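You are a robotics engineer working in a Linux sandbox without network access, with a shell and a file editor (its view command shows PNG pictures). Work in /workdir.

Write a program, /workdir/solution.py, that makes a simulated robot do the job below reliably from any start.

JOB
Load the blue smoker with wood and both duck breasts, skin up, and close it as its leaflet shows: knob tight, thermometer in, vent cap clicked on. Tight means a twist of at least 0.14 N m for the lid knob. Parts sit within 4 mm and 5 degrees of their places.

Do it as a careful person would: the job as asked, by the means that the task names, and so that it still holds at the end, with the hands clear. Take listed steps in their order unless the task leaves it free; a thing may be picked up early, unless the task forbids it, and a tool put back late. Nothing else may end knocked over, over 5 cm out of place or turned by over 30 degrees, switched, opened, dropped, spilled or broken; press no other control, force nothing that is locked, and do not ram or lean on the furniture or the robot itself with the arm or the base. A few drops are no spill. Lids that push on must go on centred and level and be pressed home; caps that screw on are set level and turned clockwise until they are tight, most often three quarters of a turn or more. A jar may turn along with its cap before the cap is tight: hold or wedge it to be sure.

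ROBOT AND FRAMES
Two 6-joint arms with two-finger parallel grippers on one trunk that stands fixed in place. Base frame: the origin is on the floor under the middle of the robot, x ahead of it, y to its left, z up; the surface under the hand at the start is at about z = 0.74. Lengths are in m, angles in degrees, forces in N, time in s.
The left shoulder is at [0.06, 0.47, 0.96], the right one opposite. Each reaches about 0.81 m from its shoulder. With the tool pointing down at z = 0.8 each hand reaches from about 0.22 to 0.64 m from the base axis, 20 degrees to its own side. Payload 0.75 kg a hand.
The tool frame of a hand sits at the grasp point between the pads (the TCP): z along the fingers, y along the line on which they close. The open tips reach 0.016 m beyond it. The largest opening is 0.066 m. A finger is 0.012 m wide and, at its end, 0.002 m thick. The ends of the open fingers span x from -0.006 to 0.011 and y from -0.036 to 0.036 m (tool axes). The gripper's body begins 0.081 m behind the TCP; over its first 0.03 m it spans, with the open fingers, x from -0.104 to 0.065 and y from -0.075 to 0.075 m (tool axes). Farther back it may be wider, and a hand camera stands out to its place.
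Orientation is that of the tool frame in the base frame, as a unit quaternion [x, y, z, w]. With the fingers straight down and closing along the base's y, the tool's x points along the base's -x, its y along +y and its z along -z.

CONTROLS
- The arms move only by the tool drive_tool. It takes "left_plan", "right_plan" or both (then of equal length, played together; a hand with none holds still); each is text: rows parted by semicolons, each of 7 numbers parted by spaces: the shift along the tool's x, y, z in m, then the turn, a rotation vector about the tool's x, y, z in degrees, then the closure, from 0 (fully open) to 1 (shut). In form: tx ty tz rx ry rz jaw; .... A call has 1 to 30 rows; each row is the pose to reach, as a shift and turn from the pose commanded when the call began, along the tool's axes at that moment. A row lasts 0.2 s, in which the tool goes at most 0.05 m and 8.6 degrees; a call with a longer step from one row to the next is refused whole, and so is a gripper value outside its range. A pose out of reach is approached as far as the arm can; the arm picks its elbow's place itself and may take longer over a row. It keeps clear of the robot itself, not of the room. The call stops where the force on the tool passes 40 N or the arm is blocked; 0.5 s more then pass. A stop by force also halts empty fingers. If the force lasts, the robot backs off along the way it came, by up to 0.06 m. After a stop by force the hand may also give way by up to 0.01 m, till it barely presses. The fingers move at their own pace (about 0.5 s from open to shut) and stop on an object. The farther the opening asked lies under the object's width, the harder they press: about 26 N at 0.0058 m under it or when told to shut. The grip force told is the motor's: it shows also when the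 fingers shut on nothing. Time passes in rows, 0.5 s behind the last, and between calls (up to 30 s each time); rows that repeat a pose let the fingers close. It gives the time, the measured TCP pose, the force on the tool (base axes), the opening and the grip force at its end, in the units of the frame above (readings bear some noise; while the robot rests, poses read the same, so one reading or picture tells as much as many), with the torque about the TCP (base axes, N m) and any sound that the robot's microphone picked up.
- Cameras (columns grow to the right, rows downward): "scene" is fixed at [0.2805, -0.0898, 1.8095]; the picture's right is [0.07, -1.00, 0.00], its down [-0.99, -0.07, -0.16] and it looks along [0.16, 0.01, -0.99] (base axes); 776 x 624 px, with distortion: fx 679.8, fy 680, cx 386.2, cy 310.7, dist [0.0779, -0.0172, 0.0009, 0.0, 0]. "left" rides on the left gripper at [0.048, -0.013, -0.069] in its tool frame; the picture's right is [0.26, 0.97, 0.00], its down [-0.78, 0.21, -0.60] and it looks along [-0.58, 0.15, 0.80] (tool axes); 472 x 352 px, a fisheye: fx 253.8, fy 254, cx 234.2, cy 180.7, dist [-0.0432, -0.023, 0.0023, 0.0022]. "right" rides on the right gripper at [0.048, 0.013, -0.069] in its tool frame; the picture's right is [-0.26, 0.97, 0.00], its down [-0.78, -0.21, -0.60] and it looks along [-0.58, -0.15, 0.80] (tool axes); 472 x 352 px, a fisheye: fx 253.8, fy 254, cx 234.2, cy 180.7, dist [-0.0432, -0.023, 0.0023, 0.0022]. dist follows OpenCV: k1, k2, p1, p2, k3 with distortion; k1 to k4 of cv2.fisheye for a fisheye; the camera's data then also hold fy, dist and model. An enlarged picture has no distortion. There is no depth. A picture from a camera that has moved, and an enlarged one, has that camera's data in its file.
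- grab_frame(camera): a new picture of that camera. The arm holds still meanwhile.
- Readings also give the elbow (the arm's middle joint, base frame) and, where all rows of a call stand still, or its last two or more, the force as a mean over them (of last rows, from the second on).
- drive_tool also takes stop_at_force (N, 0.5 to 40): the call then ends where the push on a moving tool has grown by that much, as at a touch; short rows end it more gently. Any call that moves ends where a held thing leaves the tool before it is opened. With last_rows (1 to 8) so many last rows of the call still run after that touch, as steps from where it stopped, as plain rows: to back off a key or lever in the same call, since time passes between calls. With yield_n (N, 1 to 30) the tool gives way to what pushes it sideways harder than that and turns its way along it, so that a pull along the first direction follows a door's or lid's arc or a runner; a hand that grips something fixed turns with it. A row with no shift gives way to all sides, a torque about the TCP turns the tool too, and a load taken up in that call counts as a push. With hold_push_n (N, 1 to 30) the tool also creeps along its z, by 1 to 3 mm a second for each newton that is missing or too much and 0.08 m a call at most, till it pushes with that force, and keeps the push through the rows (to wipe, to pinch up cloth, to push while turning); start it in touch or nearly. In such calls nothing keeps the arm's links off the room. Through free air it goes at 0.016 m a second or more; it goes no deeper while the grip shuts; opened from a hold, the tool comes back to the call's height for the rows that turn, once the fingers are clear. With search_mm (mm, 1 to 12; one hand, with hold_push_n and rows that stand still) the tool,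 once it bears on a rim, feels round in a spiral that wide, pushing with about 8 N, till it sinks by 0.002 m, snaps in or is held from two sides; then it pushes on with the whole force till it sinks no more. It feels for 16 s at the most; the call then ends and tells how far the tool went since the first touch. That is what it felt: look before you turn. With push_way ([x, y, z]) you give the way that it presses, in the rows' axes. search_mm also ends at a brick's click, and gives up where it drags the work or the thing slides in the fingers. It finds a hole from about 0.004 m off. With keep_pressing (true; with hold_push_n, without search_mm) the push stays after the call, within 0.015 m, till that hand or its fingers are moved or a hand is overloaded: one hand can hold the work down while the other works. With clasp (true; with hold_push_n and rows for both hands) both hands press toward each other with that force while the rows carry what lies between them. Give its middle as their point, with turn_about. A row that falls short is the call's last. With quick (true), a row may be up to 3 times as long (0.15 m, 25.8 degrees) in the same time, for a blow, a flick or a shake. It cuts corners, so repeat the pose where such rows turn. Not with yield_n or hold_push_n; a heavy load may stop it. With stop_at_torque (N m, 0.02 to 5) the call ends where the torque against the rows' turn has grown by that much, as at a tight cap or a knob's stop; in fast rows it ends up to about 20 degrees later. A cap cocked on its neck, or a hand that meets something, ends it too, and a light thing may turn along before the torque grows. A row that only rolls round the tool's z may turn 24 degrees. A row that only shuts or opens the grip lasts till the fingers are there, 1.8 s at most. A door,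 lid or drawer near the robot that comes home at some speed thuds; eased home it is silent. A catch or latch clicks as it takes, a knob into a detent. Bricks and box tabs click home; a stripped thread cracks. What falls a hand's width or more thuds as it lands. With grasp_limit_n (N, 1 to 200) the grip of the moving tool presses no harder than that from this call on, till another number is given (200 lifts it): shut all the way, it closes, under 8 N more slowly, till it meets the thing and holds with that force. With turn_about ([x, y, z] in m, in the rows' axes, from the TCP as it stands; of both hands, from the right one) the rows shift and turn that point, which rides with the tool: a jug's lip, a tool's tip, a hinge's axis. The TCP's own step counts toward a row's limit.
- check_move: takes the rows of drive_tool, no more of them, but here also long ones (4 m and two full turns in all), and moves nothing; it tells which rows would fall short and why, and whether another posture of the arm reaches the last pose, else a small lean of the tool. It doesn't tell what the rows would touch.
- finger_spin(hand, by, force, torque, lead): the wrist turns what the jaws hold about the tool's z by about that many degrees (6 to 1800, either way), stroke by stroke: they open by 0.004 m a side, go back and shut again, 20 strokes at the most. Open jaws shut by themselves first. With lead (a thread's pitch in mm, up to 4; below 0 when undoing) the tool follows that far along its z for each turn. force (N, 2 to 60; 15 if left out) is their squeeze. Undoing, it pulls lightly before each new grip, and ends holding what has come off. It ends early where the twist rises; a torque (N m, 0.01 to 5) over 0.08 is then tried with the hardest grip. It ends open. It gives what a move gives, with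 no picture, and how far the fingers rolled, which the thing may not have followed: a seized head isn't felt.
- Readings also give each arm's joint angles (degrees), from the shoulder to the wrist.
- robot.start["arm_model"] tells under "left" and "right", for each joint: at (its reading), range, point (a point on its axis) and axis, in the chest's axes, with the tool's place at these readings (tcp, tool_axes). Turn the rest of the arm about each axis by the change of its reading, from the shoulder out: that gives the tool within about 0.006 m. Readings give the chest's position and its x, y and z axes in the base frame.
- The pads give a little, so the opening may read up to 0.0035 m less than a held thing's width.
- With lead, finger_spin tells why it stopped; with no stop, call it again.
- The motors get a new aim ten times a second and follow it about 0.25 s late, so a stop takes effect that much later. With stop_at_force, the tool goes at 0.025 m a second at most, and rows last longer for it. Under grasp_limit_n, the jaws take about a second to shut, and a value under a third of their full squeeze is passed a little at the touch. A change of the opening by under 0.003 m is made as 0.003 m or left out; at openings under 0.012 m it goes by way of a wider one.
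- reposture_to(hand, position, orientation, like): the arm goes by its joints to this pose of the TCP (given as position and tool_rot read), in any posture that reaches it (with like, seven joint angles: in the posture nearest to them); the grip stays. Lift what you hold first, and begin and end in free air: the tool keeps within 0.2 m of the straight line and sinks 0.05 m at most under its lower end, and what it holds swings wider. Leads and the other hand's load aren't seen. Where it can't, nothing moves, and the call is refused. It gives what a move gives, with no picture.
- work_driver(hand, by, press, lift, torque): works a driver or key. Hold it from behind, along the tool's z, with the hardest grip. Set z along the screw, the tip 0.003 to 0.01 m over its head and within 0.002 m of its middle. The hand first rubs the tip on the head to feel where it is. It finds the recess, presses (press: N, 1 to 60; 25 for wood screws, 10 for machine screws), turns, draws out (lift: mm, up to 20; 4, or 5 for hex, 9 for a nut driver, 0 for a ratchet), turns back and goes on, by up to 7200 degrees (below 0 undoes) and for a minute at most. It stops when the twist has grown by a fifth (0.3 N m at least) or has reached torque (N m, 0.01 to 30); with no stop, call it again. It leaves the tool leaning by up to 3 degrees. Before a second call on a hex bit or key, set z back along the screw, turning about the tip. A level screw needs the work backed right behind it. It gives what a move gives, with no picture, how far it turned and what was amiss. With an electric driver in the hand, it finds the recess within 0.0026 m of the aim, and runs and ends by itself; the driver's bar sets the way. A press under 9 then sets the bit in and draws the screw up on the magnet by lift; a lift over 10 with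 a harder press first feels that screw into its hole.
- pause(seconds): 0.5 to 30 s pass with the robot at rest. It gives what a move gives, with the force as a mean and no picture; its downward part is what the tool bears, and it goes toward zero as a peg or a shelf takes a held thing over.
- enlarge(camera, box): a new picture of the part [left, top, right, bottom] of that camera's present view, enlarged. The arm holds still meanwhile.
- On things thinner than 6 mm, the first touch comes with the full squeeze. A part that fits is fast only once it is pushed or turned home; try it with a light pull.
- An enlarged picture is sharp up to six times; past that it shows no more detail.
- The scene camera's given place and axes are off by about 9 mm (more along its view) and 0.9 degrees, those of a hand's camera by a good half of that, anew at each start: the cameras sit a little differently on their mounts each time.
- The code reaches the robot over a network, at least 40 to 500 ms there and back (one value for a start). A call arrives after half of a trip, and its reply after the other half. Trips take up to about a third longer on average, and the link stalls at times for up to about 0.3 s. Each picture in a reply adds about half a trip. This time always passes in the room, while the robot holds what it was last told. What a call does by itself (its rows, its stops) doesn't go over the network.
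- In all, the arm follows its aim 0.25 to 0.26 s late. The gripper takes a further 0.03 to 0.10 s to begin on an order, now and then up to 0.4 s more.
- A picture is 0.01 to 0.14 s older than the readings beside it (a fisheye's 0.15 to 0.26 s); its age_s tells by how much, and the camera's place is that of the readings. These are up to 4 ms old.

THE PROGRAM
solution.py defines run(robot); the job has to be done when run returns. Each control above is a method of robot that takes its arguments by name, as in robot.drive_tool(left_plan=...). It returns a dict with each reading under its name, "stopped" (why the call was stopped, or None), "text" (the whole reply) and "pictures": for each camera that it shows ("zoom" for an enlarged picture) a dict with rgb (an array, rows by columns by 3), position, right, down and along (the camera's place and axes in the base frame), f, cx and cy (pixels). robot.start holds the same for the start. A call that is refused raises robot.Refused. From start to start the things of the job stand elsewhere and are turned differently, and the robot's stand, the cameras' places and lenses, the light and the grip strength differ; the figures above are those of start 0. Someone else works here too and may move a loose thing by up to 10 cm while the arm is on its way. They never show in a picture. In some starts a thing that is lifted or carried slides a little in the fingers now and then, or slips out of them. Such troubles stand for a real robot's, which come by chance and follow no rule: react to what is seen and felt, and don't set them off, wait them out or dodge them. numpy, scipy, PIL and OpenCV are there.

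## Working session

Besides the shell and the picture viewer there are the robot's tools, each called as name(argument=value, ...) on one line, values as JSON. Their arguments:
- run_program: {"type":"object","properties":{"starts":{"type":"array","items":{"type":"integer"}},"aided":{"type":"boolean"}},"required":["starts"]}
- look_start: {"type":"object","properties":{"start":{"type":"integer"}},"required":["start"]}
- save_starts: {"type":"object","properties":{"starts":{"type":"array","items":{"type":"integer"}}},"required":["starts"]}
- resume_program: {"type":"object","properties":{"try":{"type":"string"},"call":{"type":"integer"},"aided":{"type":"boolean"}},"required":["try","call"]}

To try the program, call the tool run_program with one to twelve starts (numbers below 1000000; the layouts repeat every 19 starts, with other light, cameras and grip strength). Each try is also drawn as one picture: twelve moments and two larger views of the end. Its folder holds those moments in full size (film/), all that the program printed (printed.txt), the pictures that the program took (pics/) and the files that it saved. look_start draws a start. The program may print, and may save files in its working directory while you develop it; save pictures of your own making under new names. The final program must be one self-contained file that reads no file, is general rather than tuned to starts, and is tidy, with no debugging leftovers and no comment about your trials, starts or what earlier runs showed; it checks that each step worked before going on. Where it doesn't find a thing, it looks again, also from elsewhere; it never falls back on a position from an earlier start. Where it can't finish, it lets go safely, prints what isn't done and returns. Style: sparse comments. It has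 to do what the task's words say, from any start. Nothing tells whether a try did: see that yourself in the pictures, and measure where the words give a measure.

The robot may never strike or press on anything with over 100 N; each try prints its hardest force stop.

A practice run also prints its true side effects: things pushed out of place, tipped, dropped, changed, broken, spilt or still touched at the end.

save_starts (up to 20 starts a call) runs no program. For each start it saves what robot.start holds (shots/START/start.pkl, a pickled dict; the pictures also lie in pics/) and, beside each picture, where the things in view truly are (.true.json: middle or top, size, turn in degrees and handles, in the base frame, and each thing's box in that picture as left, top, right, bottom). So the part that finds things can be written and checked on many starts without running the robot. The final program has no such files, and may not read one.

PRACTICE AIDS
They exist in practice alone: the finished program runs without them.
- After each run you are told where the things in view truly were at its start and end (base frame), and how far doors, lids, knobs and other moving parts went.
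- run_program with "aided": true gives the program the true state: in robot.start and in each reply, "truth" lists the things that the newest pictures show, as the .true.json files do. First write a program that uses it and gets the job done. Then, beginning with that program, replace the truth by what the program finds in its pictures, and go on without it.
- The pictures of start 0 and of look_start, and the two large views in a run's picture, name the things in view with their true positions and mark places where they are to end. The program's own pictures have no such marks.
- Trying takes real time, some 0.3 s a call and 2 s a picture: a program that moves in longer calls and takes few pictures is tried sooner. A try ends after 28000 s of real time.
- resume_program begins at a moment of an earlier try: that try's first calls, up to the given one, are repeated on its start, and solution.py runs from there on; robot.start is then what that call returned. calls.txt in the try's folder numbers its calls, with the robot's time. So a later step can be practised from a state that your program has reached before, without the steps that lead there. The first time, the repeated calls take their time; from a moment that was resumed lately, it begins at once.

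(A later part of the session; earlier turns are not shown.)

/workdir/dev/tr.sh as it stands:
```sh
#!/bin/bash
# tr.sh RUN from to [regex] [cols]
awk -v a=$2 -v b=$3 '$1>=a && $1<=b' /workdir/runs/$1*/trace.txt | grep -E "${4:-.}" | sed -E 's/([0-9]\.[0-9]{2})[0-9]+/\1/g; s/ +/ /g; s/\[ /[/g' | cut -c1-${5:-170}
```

```bash
cd /workdir; cat src/k_job.py
```

```text
# ---------------------------------------------------------------- making room

TURNS = {"block": (0, 180), "guard": (0, 180), "grid": (0, 180), "knob": range(0, 360, 45), "cap": range(0, 360, 45)}
RIGHTING, FLIPPING = 74, 115  # as far as a hand can tip over next to the table, or with a breast on end


def seats(slot, base, near=None):
    """The poses that fill a slot of a bearer at base, or only the one nearest to a pose."""
    sort, _, y, z = slot
    poses = [base @ flat(0, y, yaw, z) for yaw in TURNS.get(sort, (0,))]
    return poses if near is None else [min(poses, key=lambda T: norm(between(near, T)))]


def all_ways(kind, R, spot):
    return [kind.lying(rz(yaw) @ R, *spot[:3, 3]) for yaw in range(0, 360, 30)]


def righted(thing, T, spot):
    """The poses on a spot in which a thing tipped as at T is turned as far toward upright as a hand can."""
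    if thing.sort == "duck":
        turns = [angle * T[:3, 1] for angle in (-FLIPPING, FLIPPING)]
    elif tilt_of(T) > 150:
        turns = [RIGHTING * T[:3, :3] @ rz(a)[:, 0] for a in range(0, 360, 45)]
    else:
        turns = [min(RIGHTING, tilt_of(T)) * unit(np.cross(T[:3, 2], EZ))]
    return [U for vector in turns for U in all_ways(thing.kind, turn(vector) @ T[:3, :3], spot)]


class Bench(Hands):
    """The pan is too heavy to lift and too far off to load, so it is slid nearer through a cleared lane."""

    bench = home = None

    def choose_bench(self):
        pan = self.things["pan"].place()
        board, grid = (apply(thing.place(), thing.kind.wire)[:, 1] for thing in map(self.things.get, ("board", "grid")))
        start = pan[1, 3]
        y = min(np.clip(grid.max() + 86, 0, 25), board.min() - 84)
        if y - 45 < start < y + 7 and start > -130:
            y = start
        self.bench = flat(298, y, -90)

    def lane(self):
        (x, start), y = self.things["pan"].place()[:2, 3], self.bench[1, 3]
        return Body([box((x - 112, x + 112), (min(y - 80, start), max(y + 76, start + 1)), (TABLE, TABLE + 62)),
                     box((182, max(x, 415)), (y - 80, y + 76), (TABLE, TABLE + 62))]), np.eye(4)

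    def delivery(self, thing, spot, layout):
        """What it will cost to bring a thing, or what it bears, from a spot into the smoker."""
        cost, smoker = 0, [(PLATFORM, np.eye(4)), (KINDS["pan"], self.bench)]
        for part in self.things.values():
            slots = [slot for slot in SLOTS if slot[0] == part.sort]
            if slots and part.rides(thing):
                base = raised(self.bench, 55 * (slots[0][1] == "lid"))
                plan = plan_move(self.arms, part.sort, spot @ inv(thing.place()) @ part.place(),
                                 seats(slots[0], base)[:3], layout + smoker, smoker)
                cost += plan[0] if plan else np.inf
        return cost

    def spots(self, thing, layout, rather_not=()):
        """Free spots on the table near the robot with what they cost, the best first."""
        here, found = thing.place(), []
        yaws = {"guard": (0, -90, 90, 180), "stand": (-90,), "grid": (-90, 90)}.get(thing.sort, (yaw_of(here),))
        for x, y, yaw in itertools.product(range(215, 500 if is_tipped(here) else 440, 15), range(-500, 460, 15), yaws):
            spot = flat(x, y, yaw)
            outline = apply(spot, thing.kind.wire)
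            cost = norm((spot - here)[:2, 3]) / 100 + abs(wrap(yaw - yaw_of(here))) / 90
            if outline[:, 0].min() > 200 and self.is_bare(outline):
                gap = min(body.gap_to(apply(inv(T), outline), 40) for body, T in layout)
                if gap > (8 if thing.sort == "guard" else 13):
                    cost += sum(3 * (body.gap_to(apply(inv(T), outline), 40) < 22) for body, T in rather_not)
                    found.append((cost + ((40 - gap) / 14) ** 2, spot))
        return sorted(found, key=lambda item: item[0])

    def hurdle(self, thing, spot, layout):
        """How high a thing has to be lifted on the straight way to a spot."""
        here = thing.place()
        foot = thing.kind.middle + patch(0, 0, 0, *thing.kind.size[:2] / 2 + 8)
        ends = [apply(T, foot) for T in (here, spot)]
        way = np.linspace(*ends, int(norm(spot[:2, 3] - here[:2, 3]) / 12) + 2)[1:].reshape(-1, 3)
        return max(0, heights(way[way[:, 0] > 185], layout).max() - thing.kind.lowest(here))

    def plan_aside(self, thing, keep_free, movable=(), reserve=False):
        """The best plan to set a thing aside so that it can be fetched later, or None."""
        layout, best, limit = self.layout(thing, *movable), None, 40
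        here = thing.place()
        if not (reserve or is_tipped(here) or plan_move(self.arms, thing.sort, here, [here], layout, layout, 80)):
            return None
        loose = [(other.kind, other.place()) for other in movable
                 if clearance(other.kind, other.place(), keep_free) > 12]
        spots = self.spots(thing, layout + keep_free, loose)
        if is_tipped(here):
            return self.plan_righting(thing, [spot for _, spot in spots[::5]], layout)
        for cost, spot in spots:
            if cost < limit:
                cost += self.hurdle(thing, spot, layout) / 4
            if cost < limit and clearance(thing.kind, spot, layout + keep_free) > 8:
                plan = plan_move(self.arms, thing.sort, None if reserve else here, [spot], layout, layout, limit - cost)
                total = cost + plan[0] + self.delivery(thing, spot, layout) if plan else np.inf
                if total < limit:
                    best, limit = plan, total - 1.5
        return best

    def plan_righting(self, thing, spots, layout):
        """A plan that turns a tipped thing toward upright, or else lays it so that this can be done next."""
        def plan(start, goals):
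            return plan_move(self.arms, thing.sort, start, goals, layout, layout, 25)

        T = thing.place()
        direct = thing.sort == "thermometer" and tilt_of(T) < 150  # it can only stand in the lid
        grommet = all_ways(thing.kind, np.eye(3), self.bench @ flat(0, GROMMET, 0, 69))
        plans = [plan(T, righted(thing, T, spot)) for spot in spots[:30] if not direct]
        if any(plans):
            return min(filter(None, plans), key=lambda option: option[0])
        for spot in spots:
            poses = all_ways(thing.kind, T[:3, :3], spot)
            if plan(T, poses):
                best = plan(T, [U for U in poses if plan(U, grommet if direct else righted(thing, U, spot))])
                if best:
                    return best
        return None

    def clear_lane(self):
        """Takes the next thing out of the pan's way; tells whether there was one."""
        pan, guard, grid = (self.things[name] for name in ("pan", "guard", "grid"))
        small = [thing for thing in self.known() if not thing.parent and not thing.slot
                 and thing.kind.size.max() < (120 if thing.place()[2, 3] < TABLE + 4 else 100)]
        keep_free = [self.lane()]
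        in_lane = [thing for thing in small + [grid, guard] if not thing.parent
                   and clearance(thing.kind, thing.place(), keep_free) < (-3 if thing is grid else 10)]
        if guard in in_lane:
            plan = self.plan_aside(guard, keep_free, small, True)
            if plan:
                keep_free.append((guard.kind, plan[3]))
        for thing in small + in_lane:
            if thing in in_lane or clearance(thing.kind, thing.place(), keep_free) < 10:
                plan = self.plan_aside(thing, keep_free[:1] if thing is guard else keep_free)
                if thing is guard and thing.place()[0, 3] > 500 and (not plan or plan[0] > 9):
                    self.drag(thing, BAR_ENDS, nudge(thing.place(), np.r_[-130, np.zeros(5)]))
                elif plan:
                    self.set_aside(thing, plan)
                elif not self.explored:
                    self.explore()
                else:
                    self.loosen([thing])
                return True
        for thing in small:
            if not is_tipped(thing.place()) and self.delivery(thing, thing.place(), self.layout(thing, pan)) == np.inf:
                plan = self.plan_aside(thing, keep_free)
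                if plan:
                    self.set_aside(thing, plan)
                    return True
        return False

    def fetch_pan(self):
        """Does the next step of bringing the pan to where the hands can load it; tells whether there was one."""
        pan = self.things["pan"]
        (x, y), far = pan.place()[:2, 3], pan.place()[0, 3] > 450
        if far or self.bench is None:
            self.choose_bench()
        goal = self.bench
        if x < goal[0, 3] + 20 and abs(y - goal[1, 3]) < 25 and abs(wrap(yaw_of(pan.place()) + 90)) < 15:
            return False
        if not self.clear_lane():
            if abs(y - goal[1, 3]) > (7 if far else 20):
                board, slant = self.things["board"], 0.15 * abs(y - goal[1, 3])
                nearest = min(x, apply(board.place(), board.kind.wire)[:, 0].max() + 118) if far else goal[0, 3]
                self.drag(pan, LONG_WALLS, flat(np.clip(nearest, x - slant, x + slant), goal[1, 3], -90))
            else:
                self.drag(pan, SHORT_WALLS[52 if self.things["grid"].slot else 42], goal)
        return True

    def stand_is_home(self, shift, spin):
        if self.home is None:
            return True
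        miss = between(self.things["stand"].place(), self.home)
        return norm(miss[:2]) < shift and abs(miss[5]) < spin

    def return_stand(self):
        """Carries the stand round the smoker toward where it stood, or shoves it the last bit that no grip allows.

        Tells whether it could be brought any nearer.
        """
        stand, pan = self.things["stand"], self.things["pan"]
        here, layout, home = stand.place(), self.layout(stand), self.home
        yaw = yaw_of(home) + np.clip(wrap(yaw_of(pan.place()) - yaw_of(home), 180), -22, 22)
        shifts = itertools.product(range(-60, 120, 4), range(-160, 161, 20))
        for shift in sorted(shifts, key=lambda shift: np.hypot(shift[0], 3 * shift[1])):
            spot = flat(*home[:2, 3] + shift, yaw)
            way = between(here, spot)
            if clearance(stand.kind, spot, layout) < 1 or norm(way) < 8:
                continue
            if -80 < way[0] < -6 and abs(way[1]) < 11 and abs(way[5]) < 12:
                plan = plan_drag(self.arms, stand, behind("stand", 90 if here[0, 1] < 0 else 270), spot, layout)
                if plan:
                    self.shove(stand, *plan, beyond=15)
                    return True
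            if stand.kind.gap(spot, pan.kind, pan.place(), 50) > 47:
                plan = plan_move(self.arms, "stand", here, [spot], layout, layout, 8)
                if plan:
                    side = pan.place()[1, 3] + np.clip(here[1, 3] - pan.place()[1, 3], -140, 140)
                    self.set_aside(stand, plan, [(T[0, 3], side) for T in (here, spot)])
                    return True
        return False

    def loosen(self, things):
        """Pushes one of some things straight along the table to where a hand can fetch it."""
        options = []
        for thing in things:
            here, layout = thing.place(), self.layout(thing)
            if thing.sort not in PUSHES or tilt_of(here) > 5 or here[2, 3] > TABLE + 2:
                continue
            for distance, heading in itertools.product((25, 50, 80), PUSHES[thing.sort][2]):
                track = [here @ pose(s * rz(heading)[:, 0]) for s in np.linspace(8, distance, 8)]
                if (all(clearance(thing.kind, T, layout) > 3 for T in track)
                        and self.room_at(apply(track[-1], thing.kind.wire)) > 5):
                    options.append((self.delivery(thing, track[-1], layout) + distance / 10, thing, heading, track[-1]))
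        for cost, thing, heading, goal in sorted(options, key=lambda option: option[0]):
            plan = cost < np.inf and plan_drag(self.arms, thing, behind(thing.sort, heading), goal, self.layout(thing))
            if plan:
                return self.shove(thing, *plan)
        raise Trouble(f"no hand can move the {things[0].sort}")

    def move_aside(self, things):
        """Brings one of some things to where a hand can fetch it."""
        for thing in things:
            plan = self.plan_aside(thing, [])
            if plan:
                return self.set_aside(thing, plan)
        return self.loosen(things)

    def free_hand(self, arm):
        """Puts down what a hand still holds: where it was, on a free spot or else right below."""
        thing = arm.held
        if thing:
            with suppress(Trouble):
                self.grip(arm, thing)
                self.put(arm, *thing.origin)
        if arm.held:
            with suppress(Trouble):
                self.grip(arm, thing)
                layout = self.layout(thing)
                for _, spot in self.spots(thing, layout):
                    T = spot @ arm.hold.T
                    if strain(arm, T) + crowding(T, arm.hold.release, thing.kind, spot, layout) < 6:
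                        self.put(arm, None, spot)
                        break
        if arm.held:
            with suppress(Trouble):
                while arm.width > arm.hold.least and arm.creep(raised(arm.place(), -8), learn=False)[2] > -5:
                    pass
            self.mislay(thing)
            arm.held = None
        if arm.jaw == 1:
            arm.open(max(arm.width + 7, arm.hold.release))


# ---------------------------------------------------------------- the job

class Job(Bench):
    latest, tight, presses, twists, returns = None, False, 0, 0, 0

    def open_slots(self):
        return [slot for slot in SLOTS if all(thing.slot != slot for thing in self.things.values())]

    def strays(self):
        """The things that lie in or on the smoker but not in their places."""
        pan = self.things["pan"]
        return [thing for thing in self.known() if not thing.slot and thing is not pan
                and (abs(apply(inv(pan.place()) @ thing.place(), thing.kind.middle)) < pan.kind.high + 200 * EZ).all()]

    def load(self, slot):
        """Brings the part that is easiest to fetch into a slot, or first to where a hand can fetch it."""
        bearer = self.things[slot[1]]
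        strays, plans = self.strays(), []
        parts = [thing for thing in strays or self.known() if thing.sort == slot[0] and not thing.slot]
        if strays:
            parts = sorted(parts, key=lambda thing: norm((thing.place() - seats(slot, bearer.place())[0])[:2, 3]))[:1]
        for thing in parts:
            goals = seats(slot, bearer.place(), thing.place() if thing.parent is bearer else None)
            if is_tipped(thing.place()):
                goals = [goals[0] @ pose(R=rz(a)) for a in range(0, 360, 30) if thing.sort == "thermometer"]
            layout, ribs = self.layout(thing), (RIBS, self.things["pan"].place())
            plan = plan_move(self.arms, thing.sort, thing.place(), goals, layout + [ribs], layout)
            if plan:
                plans.append((plan, thing))
        if not parts and not strays:
            for thing in self.things.values():
                thing.sought = False
            raise Trouble(f"the {slot[0]} is nowhere to be seen")
        if not plans:
            stand = self.things["stand"]
            return self.move_aside([stand if thing.rides(stand) else thing for thing in parts or strays])
        (_, arm, hold, goal), thing = min(plans, key=lambda item: item[0][0])
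        goal, sighting = inv(bearer.place()) @ goal, inv(self.scene_camera()) @ bearer.place()
        self.grasp(arm, thing, hold)
        self.put(arm, bearer, goal)
        thing.tries, self.latest = thing.tries + 1, thing.sort
        if thing.sort == "lid":
            self.close(thing, bearer, slot[3], sighting)
        thing.slot = slot

    def close(self, lid, pan, z, sighting):
        """Checks the lid against where the pan was seen before; it then stands for the whole smoker."""
        self.park_arms()
        lid.rest(None, TABLE + z, 3, 1.5)
        shot = self.zoom(apply(lid.place(), lid.kind.wire), 25)
        self.locate(shot, self.scene_camera, ["scene"], lid)
        T = self.scene_camera() @ sighting
        trace("CLOSE", (lid.place() - T)[:3, 3]); keep(shot); audit(self, lid, pan)  # DEV
        if 3.5 < norm((lid.place() - T)[:2, 3]) < 12 and lid.tries < 4:  # further off, the whole smoker was moved
            pan.attach(None, flat(*T[:2, 3], yaw_of(T)), [0.3, 0.3, 0.3, 0.1, 0.1, 0.2])
            lid.rest(pan, z, 0.5, 0.3)
            raise Trouble("the lid sits askew")
        lid.kind = CLOSED
        pan.attach(lid, flat(0, 0, 0, -z), [0.7, 0.7, 0.2, 0.1, 0.1, 0.4])

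    def inspect(self):
        """Measures the parts last put in; one that is off its place has to be put in again."""
        root = self.things[self.things["pan"].blocks[-1]]
        parts = [thing for thing in self.known() if thing.sort == self.latest and thing.slot and thing is not root]
        shot = self.zoom(apply(root.place(), root.kind.wire), 25)
        self.belief.blur(root.name, [1.5, 1.5, 0, 0, 0, 0.7])
        self.locate(shot, self.scene_camera, ["scene"], root, 0.3)
        for thing in [thing for thing in parts if self.in_view(shot, thing) > 0.3]:
            self.belief.blur(thing.name, [2, 2, 0, 0, 0, 1.5])
            seen = self.locate(shot, self.scene_camera, ["scene"], thing, min(0.4, thing.wanted()))
            T = self.belief[thing.name]
            shift = np.hypot(T[0, 3], T[1, 3] - thing.slot[2])
            spin = abs(wrap(yaw_of(T), 180)) * (thing.sort not in ROUND)
            trace("INSPECT", thing.name, round(seen, 2), T[:3, 3], round(shift, 1), round(spin, 1)); audit(self, thing, thing.parent)  # DEV
            if not seen or shift > min(3.6, 2.3 + 0.3 * thing.tries) or spin > min(4.5, 2.9 + 0.4 * thing.tries):
                print(f"The {thing.sort} is {shift:.1f} mm and {spin:.1f} degrees off its place.")
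                thing.slot = None
                if not seen:
                    thing.lose()
        keep(shot)  # DEV

    def tighten(self):
        """Runs the knob down in long strokes, then turns it on in small steps until the twist is enough."""
        knob = self.things["knob"]
        knob.attach(knob.parent, flat(0, 0, 0, 42), [0.3, 0.3, 1.5, 0.2, 0.2, 1])
        arm, hold = plan_touch(self.arms, knob, KNOB_RIM, self.layout(knob))
        self.enclose(arm, knob, hold)
        arm.relax()
        for _ in range(9):
            arm.roll(-150 - arm.q[5], 20)
            self.grip(arm, knob)
            if not arm.roll(280, 10, stop_at_torque=0.1):
                trace("STROKE stop", arm.q[5], arm.twist())  # DEV
                self.grip(arm, knob)
                for _ in range(15):
                    arm.roll(1.5, 2)
                    trace("  twist", round(arm.q[5], 1), round(arm.twist(), 2))  # DEV
                    if arm.twist() > 0.3:
                        self.tight = True
                        break
            arm.open(hold.opening)
            if self.tight:
                knob.rest(knob.parent, 40, 0.3, 1)
                self.arms[0].clicked = self.arms[1].clicked = False  # the next click will be the cap's
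                return self.rise(arm, 930)
        raise Trouble("the knob does not get tight")

    def snapped(self):
        return any(arm.clicked for arm in self.arms)

    def snap(self):
        """Presses the cap home with the shut fingers."""
        cap = self.things["cap"]
        arm, hold = plan_touch(self.arms, cap, CAP_TOP, self.layout(cap))
        aim = self.approach(arm, cap, hold)
        arm.shut(200)
        arm.go(aim(5), 8)
        arm.settle(aim(5))
        arm.creep(aim(), learn=False)
        for force, deeper in ((10, 0), (16, 0), (23, 0), (30, 0), (30, 5), (30, 12)):
            arm.press(force)
            if deeper and not self.snapped():
                with suppress(Stopped):
                    arm.open(7)
                    arm.creep(raised(arm.place(), -deeper), learn=False)
            if self.snapped():
                cap.rest(cap.parent, 40, 0.3, 1)
                break
        self.rise(arm, 930)

    def square_dial(self):
        """Turns the thermometer in its grommet until its dial reads the right way round."""
        dial = self.things["thermometer"]
        arm, hold = plan_touch(self.arms, dial, DIAL_RIM, self.layout(dial))
        self.enclose(arm, dial, hold)
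        angle = yaw_of(self.belief[dial.name])
        arm.roll(np.clip(arm.q[5], -150 - min(angle, 0), 150 - max(angle, 0)) - arm.q[5], 20)
        self.grip(arm, dial)
        arm.roll(angle, 5, stop_at_torque=0.2)
        arm.open(hold.opening)
        self.belief.value[dial.name] = self.belief[dial.name] @ pose(R=rz(-angle))
        self.rise(arm, 930)

    def step(self):
        """Looks at the table and does what is next; tells whether there was anything to do."""
        for arm in self.arms:
            if not arm.calibrated:
                self.calibrate(arm)
        self.survey()
        if self.home is None and self.things["stand"].origin:
            self.home = self.things["stand"].origin[1]
        if self.latest:
            self.inspect()
        slots = self.open_slots()
        save_state(self, slots[:1])  # DEV
        if not self.things["lid"].slot and self.fetch_pan():
            return True
        if self.things["knob"].slot and not self.tight:
            self.tighten()
        elif self.things["cap"].slot and self.presses < (1 if self.snapped() else 4):
            self.snap()
            self.presses += 1
        elif slots:
            self.load(slots[0])
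        elif self.twists < 3 and abs(yaw_of(self.belief["thermometer"])) > 3.3:
            self.twists += 1
            self.square_dial()
        elif self.returns < 7 and not self.stand_is_home(45, 27):
            self.returns += 1
            return self.return_stand()
        else:
            return False
        return True

    def left_to_do(self):
        return ([f"put in the {slot[0]}" for slot in self.open_slots()]
                + ["tighten the knob"] * (not self.tight) + ["click the cap on"] * (not self.snapped())
                + ["put the stand back"] * (not self.stand_is_home(50, 30)))


def do_job(job):
    failures = 0
    for _ in range(80):
        try:
            if not job.step():
                break
            failures = 0
        except Exception as trouble:
            print(f"Setback: {trouble}.")
            trace("!!!", trouble, "" if isinstance(trouble, Trouble) else "BUG " + __import__("traceback").format_exc())  # DEV
            failures += 1
            busy = [arm for arm in job.arms if arm.hold and not arm.parked]
            for arm in job.arms:
                with suppress(Exception):
                    job.free_hand(arm)
            for arm in busy:
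                arm.hold.cost += 1.5
                if failures == 3:  # the fault may lie in what was learnt about this arm
                    with suppress(Exception):
                        job.park_arms()
                        arm.forget()
            if failures > 6:
                break
    with suppress(Exception):
        job.park_arms()
    print("Not done: " + ", ".join(job.left_to_do()) + "." if job.left_to_do() else "The smoker is loaded and closed.")
```

```bash
cd /workdir/dev; ./tr.sh 058_start171 390 2000 "guard" | head -80; python3 fin.py 058 | tail -30
```

```text
392 fit guard ok 0.86 126 [-3.6 0.4 -0. 0. -0. -0.2] sd [2.2 2.1 1.7 0.2 0.2 1.5]
392 INSPECT guard 0.86 [-1.3 -2.4 3.3] 2.7 0.2
392 AUDIT guard vs pan err [-3.5 0.3 -0.2] yaw 0.8 tilt est 0.2 true 0 true rel [-1. 1. 3.5] yaw -1.0
392 STATE [('guard', 'pan', 0, 3.3)]
392 GRASP guard right (90, 0, 10) [293. -129.6 743.8]
395 fit guard ok 0.65 84 [-0.2 -0.1 0.8 0. 0. 0.1] sd [0.7 0.6 0.7 0.3 0.3 0.2]
397 fit guard ok 0.62 58 [-0.1 -0.1 0.1 0. -0. -0.1] sd [0.7 0.6 0.5 0.3 0.3 0.5]
397 fit guard ok 0.81 74 [4.3 -0.2 0.5 0. -0.4 -0.2] sd [4.6 4.6 2.1 0.6 0.6 4.1]
399 fit guard ok 0.86 73 [0.2 0.1 -0.2 -0. -0.1 0. ] sd [0.9 0.8 0.5 0.3 0.3 0.5]
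406 fit guard ok 0.9 72 [0.3 0.2 -0.1 -0. -0.1 0. ] sd [0.8 0.6 0.6 0.3 0.2 0.3]
406 AUDIT guard vs world err [1.3 -3.6 0.4] yaw -0.3 tilt est 0.1 true 0 
408 fit guard ok 0.93 56 [-0. 0. 0.1 -0.1 -0.1 0.4] sd [1.3 1. 1.3 1.5 2.1 1.5]
408 AUDIT guard vs pan err [1. 0.3 -1. ] yaw 1.1 tilt est 0.1 true 0 true rel [-1. 1. 4.5] yaw -1.0
409 fit guard ok 0.96 43 [-3.5 0.1 0.8 -0.2 -0.7 -0. ] sd [1.4 0.5 1.7 0.4 0.4 0.5]
413 fit guard ok 0.92 53 [0.2 -0.1 -0. -0.2 -0.1 -0.1] sd [0.7 0.4 0.5 0.4 0.6 0.3]
413 AUDIT guard vs pan err [-2.4 0.8 -0.7] yaw 0.8 tilt est 0.4 true 1 true rel [0. 2. 5.5] yaw -1.0
414 fit guard BAD 0.44 22 [-0. 0.1 -0. -0. -0. -0.1] sd [0.6 0.4 1.7 0.3 0.3 0.3]
414 AUDIT guard vs pan err [-2.4 0.8 -0.7] yaw 0.8 tilt est 0.4 true 1 true rel [0. 2. 5.5] yaw -1.0
416 fit guard ok 0.91 53 [0.1 -0.1 -0. -0.1 0. -0. ] sd [0.7 0.3 0.5 0.4 0.6 0.3]
416 AUDIT guard vs pan err [-2.2 0.3 -0.6] yaw 1.0 tilt est 0.2 true 1 true rel [0. 2. 5.5] yaw -1.0
417 fit guard ok 0.88 44 [-1.5 0. 0.7 -0.1 -0.4 0. ] sd [0.7 0.4 1.7 0.3 0.3 0.3]
417 AUDIT guard vs pan err [-3.5 0.3 -0.5] yaw 1.0 tilt est 0.4 true 1 true rel [0. 2. 5.5] yaw -1.0
419 fit guard ok 0.89 52 [0.1 -0. 0. -0. 0.1 -0. ] sd [0.7 0.3 0.5 0.4 0.6 0.3]
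419 AUDIT guard vs pan err [-3.4 0.6 -0.1] yaw 1.1 tilt est 0.3 true 1 true rel [1.1 3. 5.5] yaw -1.0
420 fit guard ok 0.88 45 [-1.3 0. 0.9 -0.1 -0.4 -0. ] sd [0.6 0.4 1.7 0.3 0.3 0.3]
420 AUDIT guard vs pan err [-4.3 0.6 -0.1] yaw 1.1 tilt est 0.5 true 1 true rel [1.1 3. 5.5] yaw -1.0
424 fit guard ok 0.74 58 [-0.7 -0.3 0.2 0. -0. -0.5] sd [2.1 2. 0.6 0.3 0.3 2. ]
424 AUDIT guard vs pan err [-5.7 0.4 -0.1] yaw 0.6 tilt est 0.2 true 0 true rel [1.1 4. 3.5] yaw -1.0
428 fit guard ok 0.79 121 [-0.2 0.3 -0.2 0. -0. 0.2] sd [2.3 2.1 1.7 0.2 0.2 1.5]
428 INSPECT guard 0.79 [0.4 -2. 3.4] 2.0 0.2
428 AUDIT guard vs pan err [-6. 0.6 -0.1] yaw 0.8 tilt est 0.2 true 0 true rel [1.1 4. 3.5] yaw -1.0
058_start164 bl 1.4/0 bl 1.0/1 bl 1.4/0 gu 1.4/0 gr 1.5/0 du 1.9/0 du 2.5/0 kn 0.0/0 ca 0.5/0 th 1.4/2 stand 12/-4 tw [0.34]
058_start165 bl 1.4/0 bl 1.0/1 bl 1.0/1 gu 1.0/0 gr 1.1/1 du 1.9/1 du 0.7/0 kn 0.0/0 ca 1.1/0 th 1.5/0 stand 21/27 tw [0.37]
058_start166 bl 1.0/1 bl 2.2/0 bl 3.2/1 gu 3.0/0 gr 2.3/0 du 1.0/1 du 1.0/1 kn 0.0/0 ca 0.5/0 th 0.7/1 stand 37/16 tw [0.31]
058_start167 bl 1.0/1 bl 0.2/0 bl 0.2/1 gu 1.0/1 gr 1.5/0 du 1.2/0 du 0.8/1 kn 0.0/0 ca 0.5/0 th 1.2/0 stand 8/-17 tw [0.36]
058_start168 bl 2.2/0 bl 0.2/1 bl 2.0/0 gu 1.0/0 gr 2.3/0 du 0.6/1 du 1.3/1 kn 0.0/0 ca 1.1/0 th 1.2/1 stand 36/-12 tw [0.44]
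058_start169 bl 1.0/1 bl 1.0/1 bl 2.2/0 gu 1.0/0 gr 1.5/0 du 0.8/0 du 2.0/0 kn 0.0/0 ca 0.5/0 th 0.7/0 stand 42/-10 tw [0.32]
058_start170 bl 1.0/1 bl 1.0/0 bl 2.0/1 gu 2.0/1 gr 1.5/0 du 0.8/0 du 1.8/0 kn 0.0/0 ca 0.5/0 th 1.3/0 stand 38/-20 tw [0.48]
058_start171 bl 1.4/0 bl 1.4/0 bl 1.0/0 gu 4.2/1 gr 2.3/0 du 1.0/0 du 1.4/0 kn 0.0/0 ca 0.5/0 th 1.4/0 stand 33/21 tw [0.31]
058_start172 bl 2.8/1 bl 0.2/0 bl 2.0/1 gu 0.2/1 gr 1.5/0 du 1.1/0 du 1.7/1 kn 0.0/0 ca 1.1/0 th 0.6/1 stand 21/7 tw [0.31]
058_start173 bl 1.0/1 bl 1.0/1 bl 1.0/1 gu 1.0/0 gr 1.5/0 du 0.8/0 du 1.8/0 kn 0.0/0 ca 0.5/0 th 0.6/1 stand 41/27 tw [0.34]
058_start174 bl 0.2/1 bl 2.0/0 bl 1.4/1 gu 1.4/1 gr 2.1/0 du 1.2/1 du 1.5/1 kn 0.0/0 ca 0.5/0 th 1.2/1 stand 30/-16 tw [0.33]
058_start175 bl 1.0/1 bl 0.2/1 bl 2.0/1 gu 1.4/0 gr 2.3/0 du 2.5/1 du 1.5/0 kn 0.0/0 ca 0.5/0 th 0.6/1 stand 39/6 tw [0.33]
```

```bash
cd /workdir; cat src/i_hands.py; cat dev/fin.py
```

```text
# ---------------------------------------------------------------- handling

WEIGHTS = {"pan": 12, "lid": 4.6, "guard": 1.8, "duck": 1.6, "stand": 1.3, "grid": 0.7}  # N
GRIPS = {"duck": 5, "cap": 3}  # N; anything else takes the full grip
DEPTHS = {"guard": 17, "grid": 15.5, "lid": 7, "knob": 8, "cap": 10.5, "thermometer": 34}  # from first touch to seat
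RESTS = {"block": 7, "guard": 5, "duck": 7, "knob": 4.2, "cap": 5.2, "thermometer": 17}  # higher is not in the seat
LEVEL = {"grid": 3.2, "lid": 2.6}  # the most tilt in the seat
UNGUIDED, PEGS = ("block", "guard", "duck"), ("knob", "thermometer")


class Hands(Survey):
    """Taking, carrying, sliding and setting down."""

    def confirm(self, arm, thing):
        """Checks a thing from close by; if glare hides it time and again, the scene camera's word has to do."""
        self.belief.blur(thing.name, [0.4, 0.4, 0, 0, 0, 0.4])
        if not self.look(arm, thing)[thing] and thing.misses < 2 and self.in_view(self.shot, thing) > 0.1:
            thing.misses += 1
            raise Trouble(f"the {thing.sort} is not where it was")

    def approach(self, arm, thing, hold):
        """Brings the open hand over a thing; returns what gives the tool pose at a height above the hold."""
        def aim(height=0.0):
            return raised(thing.place() @ hold.T, height)

        trace("GRASP", thing.name, arm.name, hold.note, thing.place()[:3, 3])  # DEV
        planned, arm.hold = thing.place(), hold
        arm.jump(arm.over(aim(), max(915, aim(90)[2, 3])))
        arm.open()
        self.look(arm)
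        arm.jaw = 1 - hold.opening / OPEN
        for height in (55, 22):
            arm.go(aim(height))
            self.confirm(arm, thing)
            if norm(between(planned, thing.place())[:3 if thing.sort in ROUND else 6]) > 20:
                raise Trouble(f"the {thing.sort} stands otherwise than planned")
        return aim

    def enclose(self, arm, thing, hold):
        aim = self.approach(arm, thing, hold)
        arm.go(aim(7), 8)
        arm.settle(aim(7), 1.0)
        if arm.creep(aim())[2] < -4.5:
            for other in HOLDS.get(thing.sort, []):
                other.cost += abs(other.T[:3, 1] @ hold.T[:3, 1])
            raise Trouble(f"the fingers meet something beside the {thing.sort}")
        arm.settle(aim())
        self.look(arm, thing); audit(self, thing, None); trace("  grasp miss", between(aim(), arm.place()))  # DEV

    def grip(self, arm, thing):
        most = arm.hold.width + (7 if thing.sort == "pan" else 3)
        arm.shut(GRIPS.get(thing.sort, 200))
        if arm.width > most and thing.sort in GRIPS:  # a light grip stalls if the fingertips rub on something
            arm.creep(raised(arm.place(), 2.5))
            arm.shut(GRIPS[thing.sort])
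        if not arm.hold.least < arm.width < most:
            raise Trouble(f"the fingers closed to {arm.width:.0f} mm on the {thing.sort}")

    def grasp(self, arm, thing, hold):
        self.enclose(arm, thing, hold)
        self.grip(arm, thing)
        thing.origin, thing.misses = (thing.parent, self.belief[thing.name]), 0
        relative = inv(arm.place()) @ thing.place()
        relative[1, 3] -= apply(relative, hold.point)[1]
        thing.attach(arm, relative, [1.2, 1, 1.2, 1.5, 2, 1.5])
        arm.held = thing

    def mislay(self, thing):
        """Notes that a thing has to be sought somewhere below where it was."""
        T = thing.place()
        floor = heights(apply(T, [thing.kind.middle]), self.layout(thing))[0]
        thing.attach(None, raised(T, floor - thing.kind.lowest(T)), [5] * 6)
        thing.lose()

    def let_go(self, arm, parent, z, shift=2.0, spin=2.0):
        thing, arm.held = arm.held, None
        if parent or tilt_of(thing.place()) < 10:
            thing.rest(parent, z, shift, spin)
        else:
            self.mislay(thing)
        arm.relax()
        arm.open(arm.hold.release)
        ways = [raised(arm.place(), height) for height in (50, 35, 20)]
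        arm.go(next((T for T in ways if arm.joints_for(T) is not None), ways[-1]), 12)
        if thing.found:
            self.look(arm, thing)
            audit(self, thing, thing.parent)  # DEV

    def check_load(self, arm, *things):
        """Looks at how the held thing sits, and at some other things."""
        thing = arm.held
        if arm.width < arm.hold.least:
            raise Trouble(f"the {thing.sort} slipped out")
        self.belief.blur(thing.name, [0.25, 0.1, 0.25, 0.3, 0.5, 0.2])
        shares = self.look(arm, *things)
        if things and thing.kind.size.max() > 100:
            audit(self, thing, things[0])  # DEV
            for other, share in self.look_from_above(thing, *things).items():
                shares[other] += share
        for other in things:
            if not shares[other] and self.in_view(self.shot, other) > 0.3:
                other.misses += 1
                raise Trouble(f"the {other.sort} is not where it was")
        if things and not shares[thing] and not thing.by_feel:  # it gets one fresh grip
            thing.by_feel = True
            raise Trouble(f"the {thing.sort} is not seen in the hand")
        return shares[thing]

    def carry(self, arm, goal, margin):
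        """Takes the held thing to a tool pose, as low as what stands on the way allows."""
        thing, start = arm.held, arm.place()
        layout, hand = self.layout(thing), hand_body(round(arm.width))

        def is_clear(tool):
            T = tool @ self.belief[thing.name]
            points = apply(T, thing.kind.wire)
            return (clearance(thing.kind, T, layout, margin) >= margin and clearance(hand, tool, layout, 14) >= 14
                    and (points[:, 2].min() > TABLE + 50 or self.room_at(points) > 15))

        for z in max(start[2, 3], goal[2, 3]) + np.arange(0, 150, 12):
            path = arm.path(at_height(start, z), at_height(goal, z))
            if path and all(is_clear(arm.place(q)) for q in path):
                if z > start[2, 3] + 2:
                    arm.go(at_height(start, z), 15)
                arm.go(at_height(goal, z), 20)
                if z > goal[2, 3] + 2:
                    arm.go(goal, 12)
                return
        raise Trouble(f"there is no way for the {thing.sort}")

    def hover(self, arm, aim, parent, height, via=()):
        """Lifts the held thing and brings it over its place, by way of some points as far as they are in reach."""
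        thing = arm.held
        arm.load = -WEIGHTS.get(thing.sort, 0) * EZ
        arm.go(raised(arm.place(), 22), 8)
        margin = 14 if self.check_load(arm) else 35
        for point in via:
            stop = nudge(aim(height), np.r_[point - (aim() @ self.belief[thing.name])[:2, 3], np.zeros(4)])
            if strain(arm, stop) < np.inf:
                self.carry(arm, stop, margin)
        self.carry(arm, aim(height), margin)
        if parent:
            self.belief.blur(parent.blocks[-1], [0.4, 0.4, 0, 0, 0, 0.2])
        for _ in range(3):
            self.check_load(arm, *[parent] * bool(parent))
            audit(self, thing, parent)  # DEV
            miss = between(arm.place(), aim(height))
            if norm(miss[:2]) < 2.5 and norm(miss[3:]) < 1.5:
                break
            arm.go(aim(height), 8)

    def line_up(self, arm, aim, parent, height):
        """Brings the held thing closely over its place."""
        foot = self.belief[arm.held.name][:3, 3]
        if norm((aim(height) - arm.place())[:3, 3]) > 5:
            arm.go(aim(height), 10)
        for _ in range(3):
            arm.settle(aim(height), point=foot)
            self.check_load(arm, parent)
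            audit(self, arm.held, parent)  # DEV
            if norm(between(arm.place() @ pose(foot), aim(height) @ pose(foot))[[0, 1, 5]]) < 0.9:
                break

    def lower(self, arm, aim, height, stir=0.0, end=-2.5):
        """Sets the held thing down from a height above its place, feeling for it; tells how high it came to rest."""
        foot = self.belief[arm.held.name][:3, 3]
        if stir:
            arm.creep(aim(height - 3), foot, learn=False)
            height -= 11
            miss = arm.creep(aim(height), foot, stir, learn=False)
            trace("  stirred to", round(height, 1), "miss", miss)  # DEV
            if miss[2] < -4:
                return height - miss[2]
        levels, step = np.linspace(height, end, int((height - end) / 6 + 2.6), retstep=True)
        rest = np.inf
        for height in levels[1:]:
            last, rest = rest, height - arm.creep(aim(height), foot, learn=False)[2]
            trace("  lowered to", round(height, 1), "rest", round(rest, 1), between(arm.place() @ pose(foot), aim(height) @ pose(foot)))  # DEV
            if rest > height + 4 and rest > last + 0.6 * step:
                break
        return rest

    def seat(self, arm, aim, parent):
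        """Lowers the held thing into its seat, feeling for the way in."""
        sort = arm.held.sort
        depth, peg = DEPTHS.get(sort, 0), sort in PEGS
        gap = depth + 4.5 + peg if depth else 7
        if sort == "guard":  # its skirts have to pass the ledges first
            self.line_up(arm, aim, parent, 48)
            self.lower(arm, aim, 48, end=gap + 2)
        for stir in (2, 3.5, 2.5, 4.5, 3):
            self.line_up(arm, aim, parent, gap)
            rest = self.lower(arm, aim, gap, stir * (sort not in PEGS + UNGUIDED))
            trace("REST", sort, rest)  # DEV
            if peg and rest > 3:
                arm.press(6, **{"search_mm": 4} if rest > depth - 5 - depth / 10 else {})
                rest = (arm.place() - aim())[2, 3]
                trace("REST after search", rest)  # DEV
            if sort in LEVEL and rest < 5.5:
                self.belief.blur(arm.held.name, [2] * 6)
                self.look(arm)
                trace("LEVEL", sort, round(rest, 1), turn_of(arm.held.place())[:2], round(tilt_of(arm.held.place()), 1)); audit(self, arm.held, parent)  # DEV
                if rest < 4.8 and tilt_of(arm.held.place()) < LEVEL[sort] - 0.4 * rest:
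                    return
            elif rest < RESTS.get(sort, 0):
                if sort in UNGUIDED:
                    self.line_up(arm, aim, parent, max(rest, 0) + 0.5)
                return
            self.belief.blur(parent.blocks[-1], [1, 1, 0, 0, 0, 0.5])
        raise Trouble(f"the {sort} does not go into its seat")

    def put(self, arm, parent, goal, via=()):
        """Carries the held thing to a pose on the table or on another thing and lets it go there."""
        thing = arm.held

        def aim(above=0.0):
            return raised((parent.place() @ goal if parent else goal) @ inv(self.belief[thing.name]), above)

        miss = between(arm.place(), aim())
        if parent and thing.sort in UNGUIDED and norm(miss[:3]) < 9 and norm(miss[3:]) < 12:
            self.check_load(arm, parent)
            self.line_up(arm, aim, parent, 2)
        elif parent:
            self.hover(arm, aim, parent, max(parent.kind.size[2] + 15 - goal[2, 3], 20))
            self.seat(arm, aim, parent)
        else:
            self.hover(arm, aim, None, 22, via)
            self.lower(arm, aim, 22)
        self.let_go(arm, parent, goal[2, 3])

    def set_aside(self, thing, plan, via=()):
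        _, arm, hold, goal = plan
        self.grasp(arm, thing, hold)
        self.put(arm, None, goal, via)

    def drag(self, thing, choices, goal):
        plan = plan_drag(self.arms, thing, choices, goal, self.layout(thing))
        if not plan:
            raise Trouble(f"no hand can slide the {thing.sort}")
        arm, hold, end = plan
        self.grasp(arm, thing, hold)
        aim = end @ inv(self.belief[thing.name])
        arm.load = unit(arm.place()[:3, 3] - aim[:3, 3]) * WEIGHTS[thing.sort]
        with suppress(Trouble):
            way = between(arm.place(), aim)
            if norm(way[:2]) > 40:
                arm.go(nudge(aim, -way * 25 / norm(way[:2])), 10)
            arm.go(aim, 6)
        self.let_go(arm, None, TABLE, 5, 4)

    def shove(self, thing, arm, hold, end, beyond=3):
        """Slides a light thing with the fingers behind it, aiming beyond the end since the arm trails."""
        aim = self.approach(arm, thing, hold)
        arm.go(aim(), 6)
        arm.go(pose(beyond * unit((end - thing.place())[:3, 3])) @ end @ hold.T, 4)
        thing.attach(None, end, [3, 3, 0.3, 0.2, 0.2, 5])
        arm.go(arm.over(arm.place(), TABLE + 120), 10)
        self.look(arm, thing)
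# fin.py RUNPREFIX.. : true final places of the parts in aided runs
import re,glob,sys,pickle,numpy as np
from lib import NAMES,wrap,SLOTS
num=lambda s:[float(x) for x in re.findall(r'-?\d+\.?\d*',s)]
for d in sorted(sum((glob.glob(f'/workdir/runs/{p}*') for p in sys.argv[1:]),[])):
    last={};L=open(d+'/trace.txt').read().split('\n')
    for a,b in zip(L,L[1:]):
        if 'INSPECT' in a and 'true rel' in b:
            n=re.match(r'\d+ INSPECT ([a-z]+( \d\b(?!\.))?)',a).group(1); v=num(b.split('true rel')[1]); last[n]=v+[num(b.split(' true ')[1])[0]]
    o=[]
    for n,v in last.items():
        s=n.split()[0]; sl=min([k for k in SLOTS if k[0]==s],key=lambda k:abs(k[2]-v[1]))
        o.append('%s %.1f/%d%s'%(s[:2],np.linalg.norm([v[0],v[1]-sl[2],v[2]-sl[3]+(4 if s=='knob' else 1.5*(s=='cap'))]),0 if s in('knob','cap') else abs(wrap(v[3],180)),'/t%d'%v[4] if v[4] else ''))
    st=[]
    for f in sorted(glob.glob(d+'/shot*.pkl')):
        if len(st)>0 and f<sorted(glob.glob(d+'/shot*.pkl'))[-25]: continue
        t=[t for t in pickle.load(open(f,'rb'))['truth'] if t['name']=='thermometer stand']
        if t: st.append(t[0])
    s='stand %.0f/%.0f'%(1000*np.linalg.norm(np.subtract(st[0]['centre'],st[-1]['centre'])),wrap(st[0]['yaw']-st[-1]['yaw'])) if len(st)>1 else ''
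    print(d.split('/')[-1],' '.join(o),s,'tw',[num(l)[-1] for l in L if ' twist ' in l][-1:])
```

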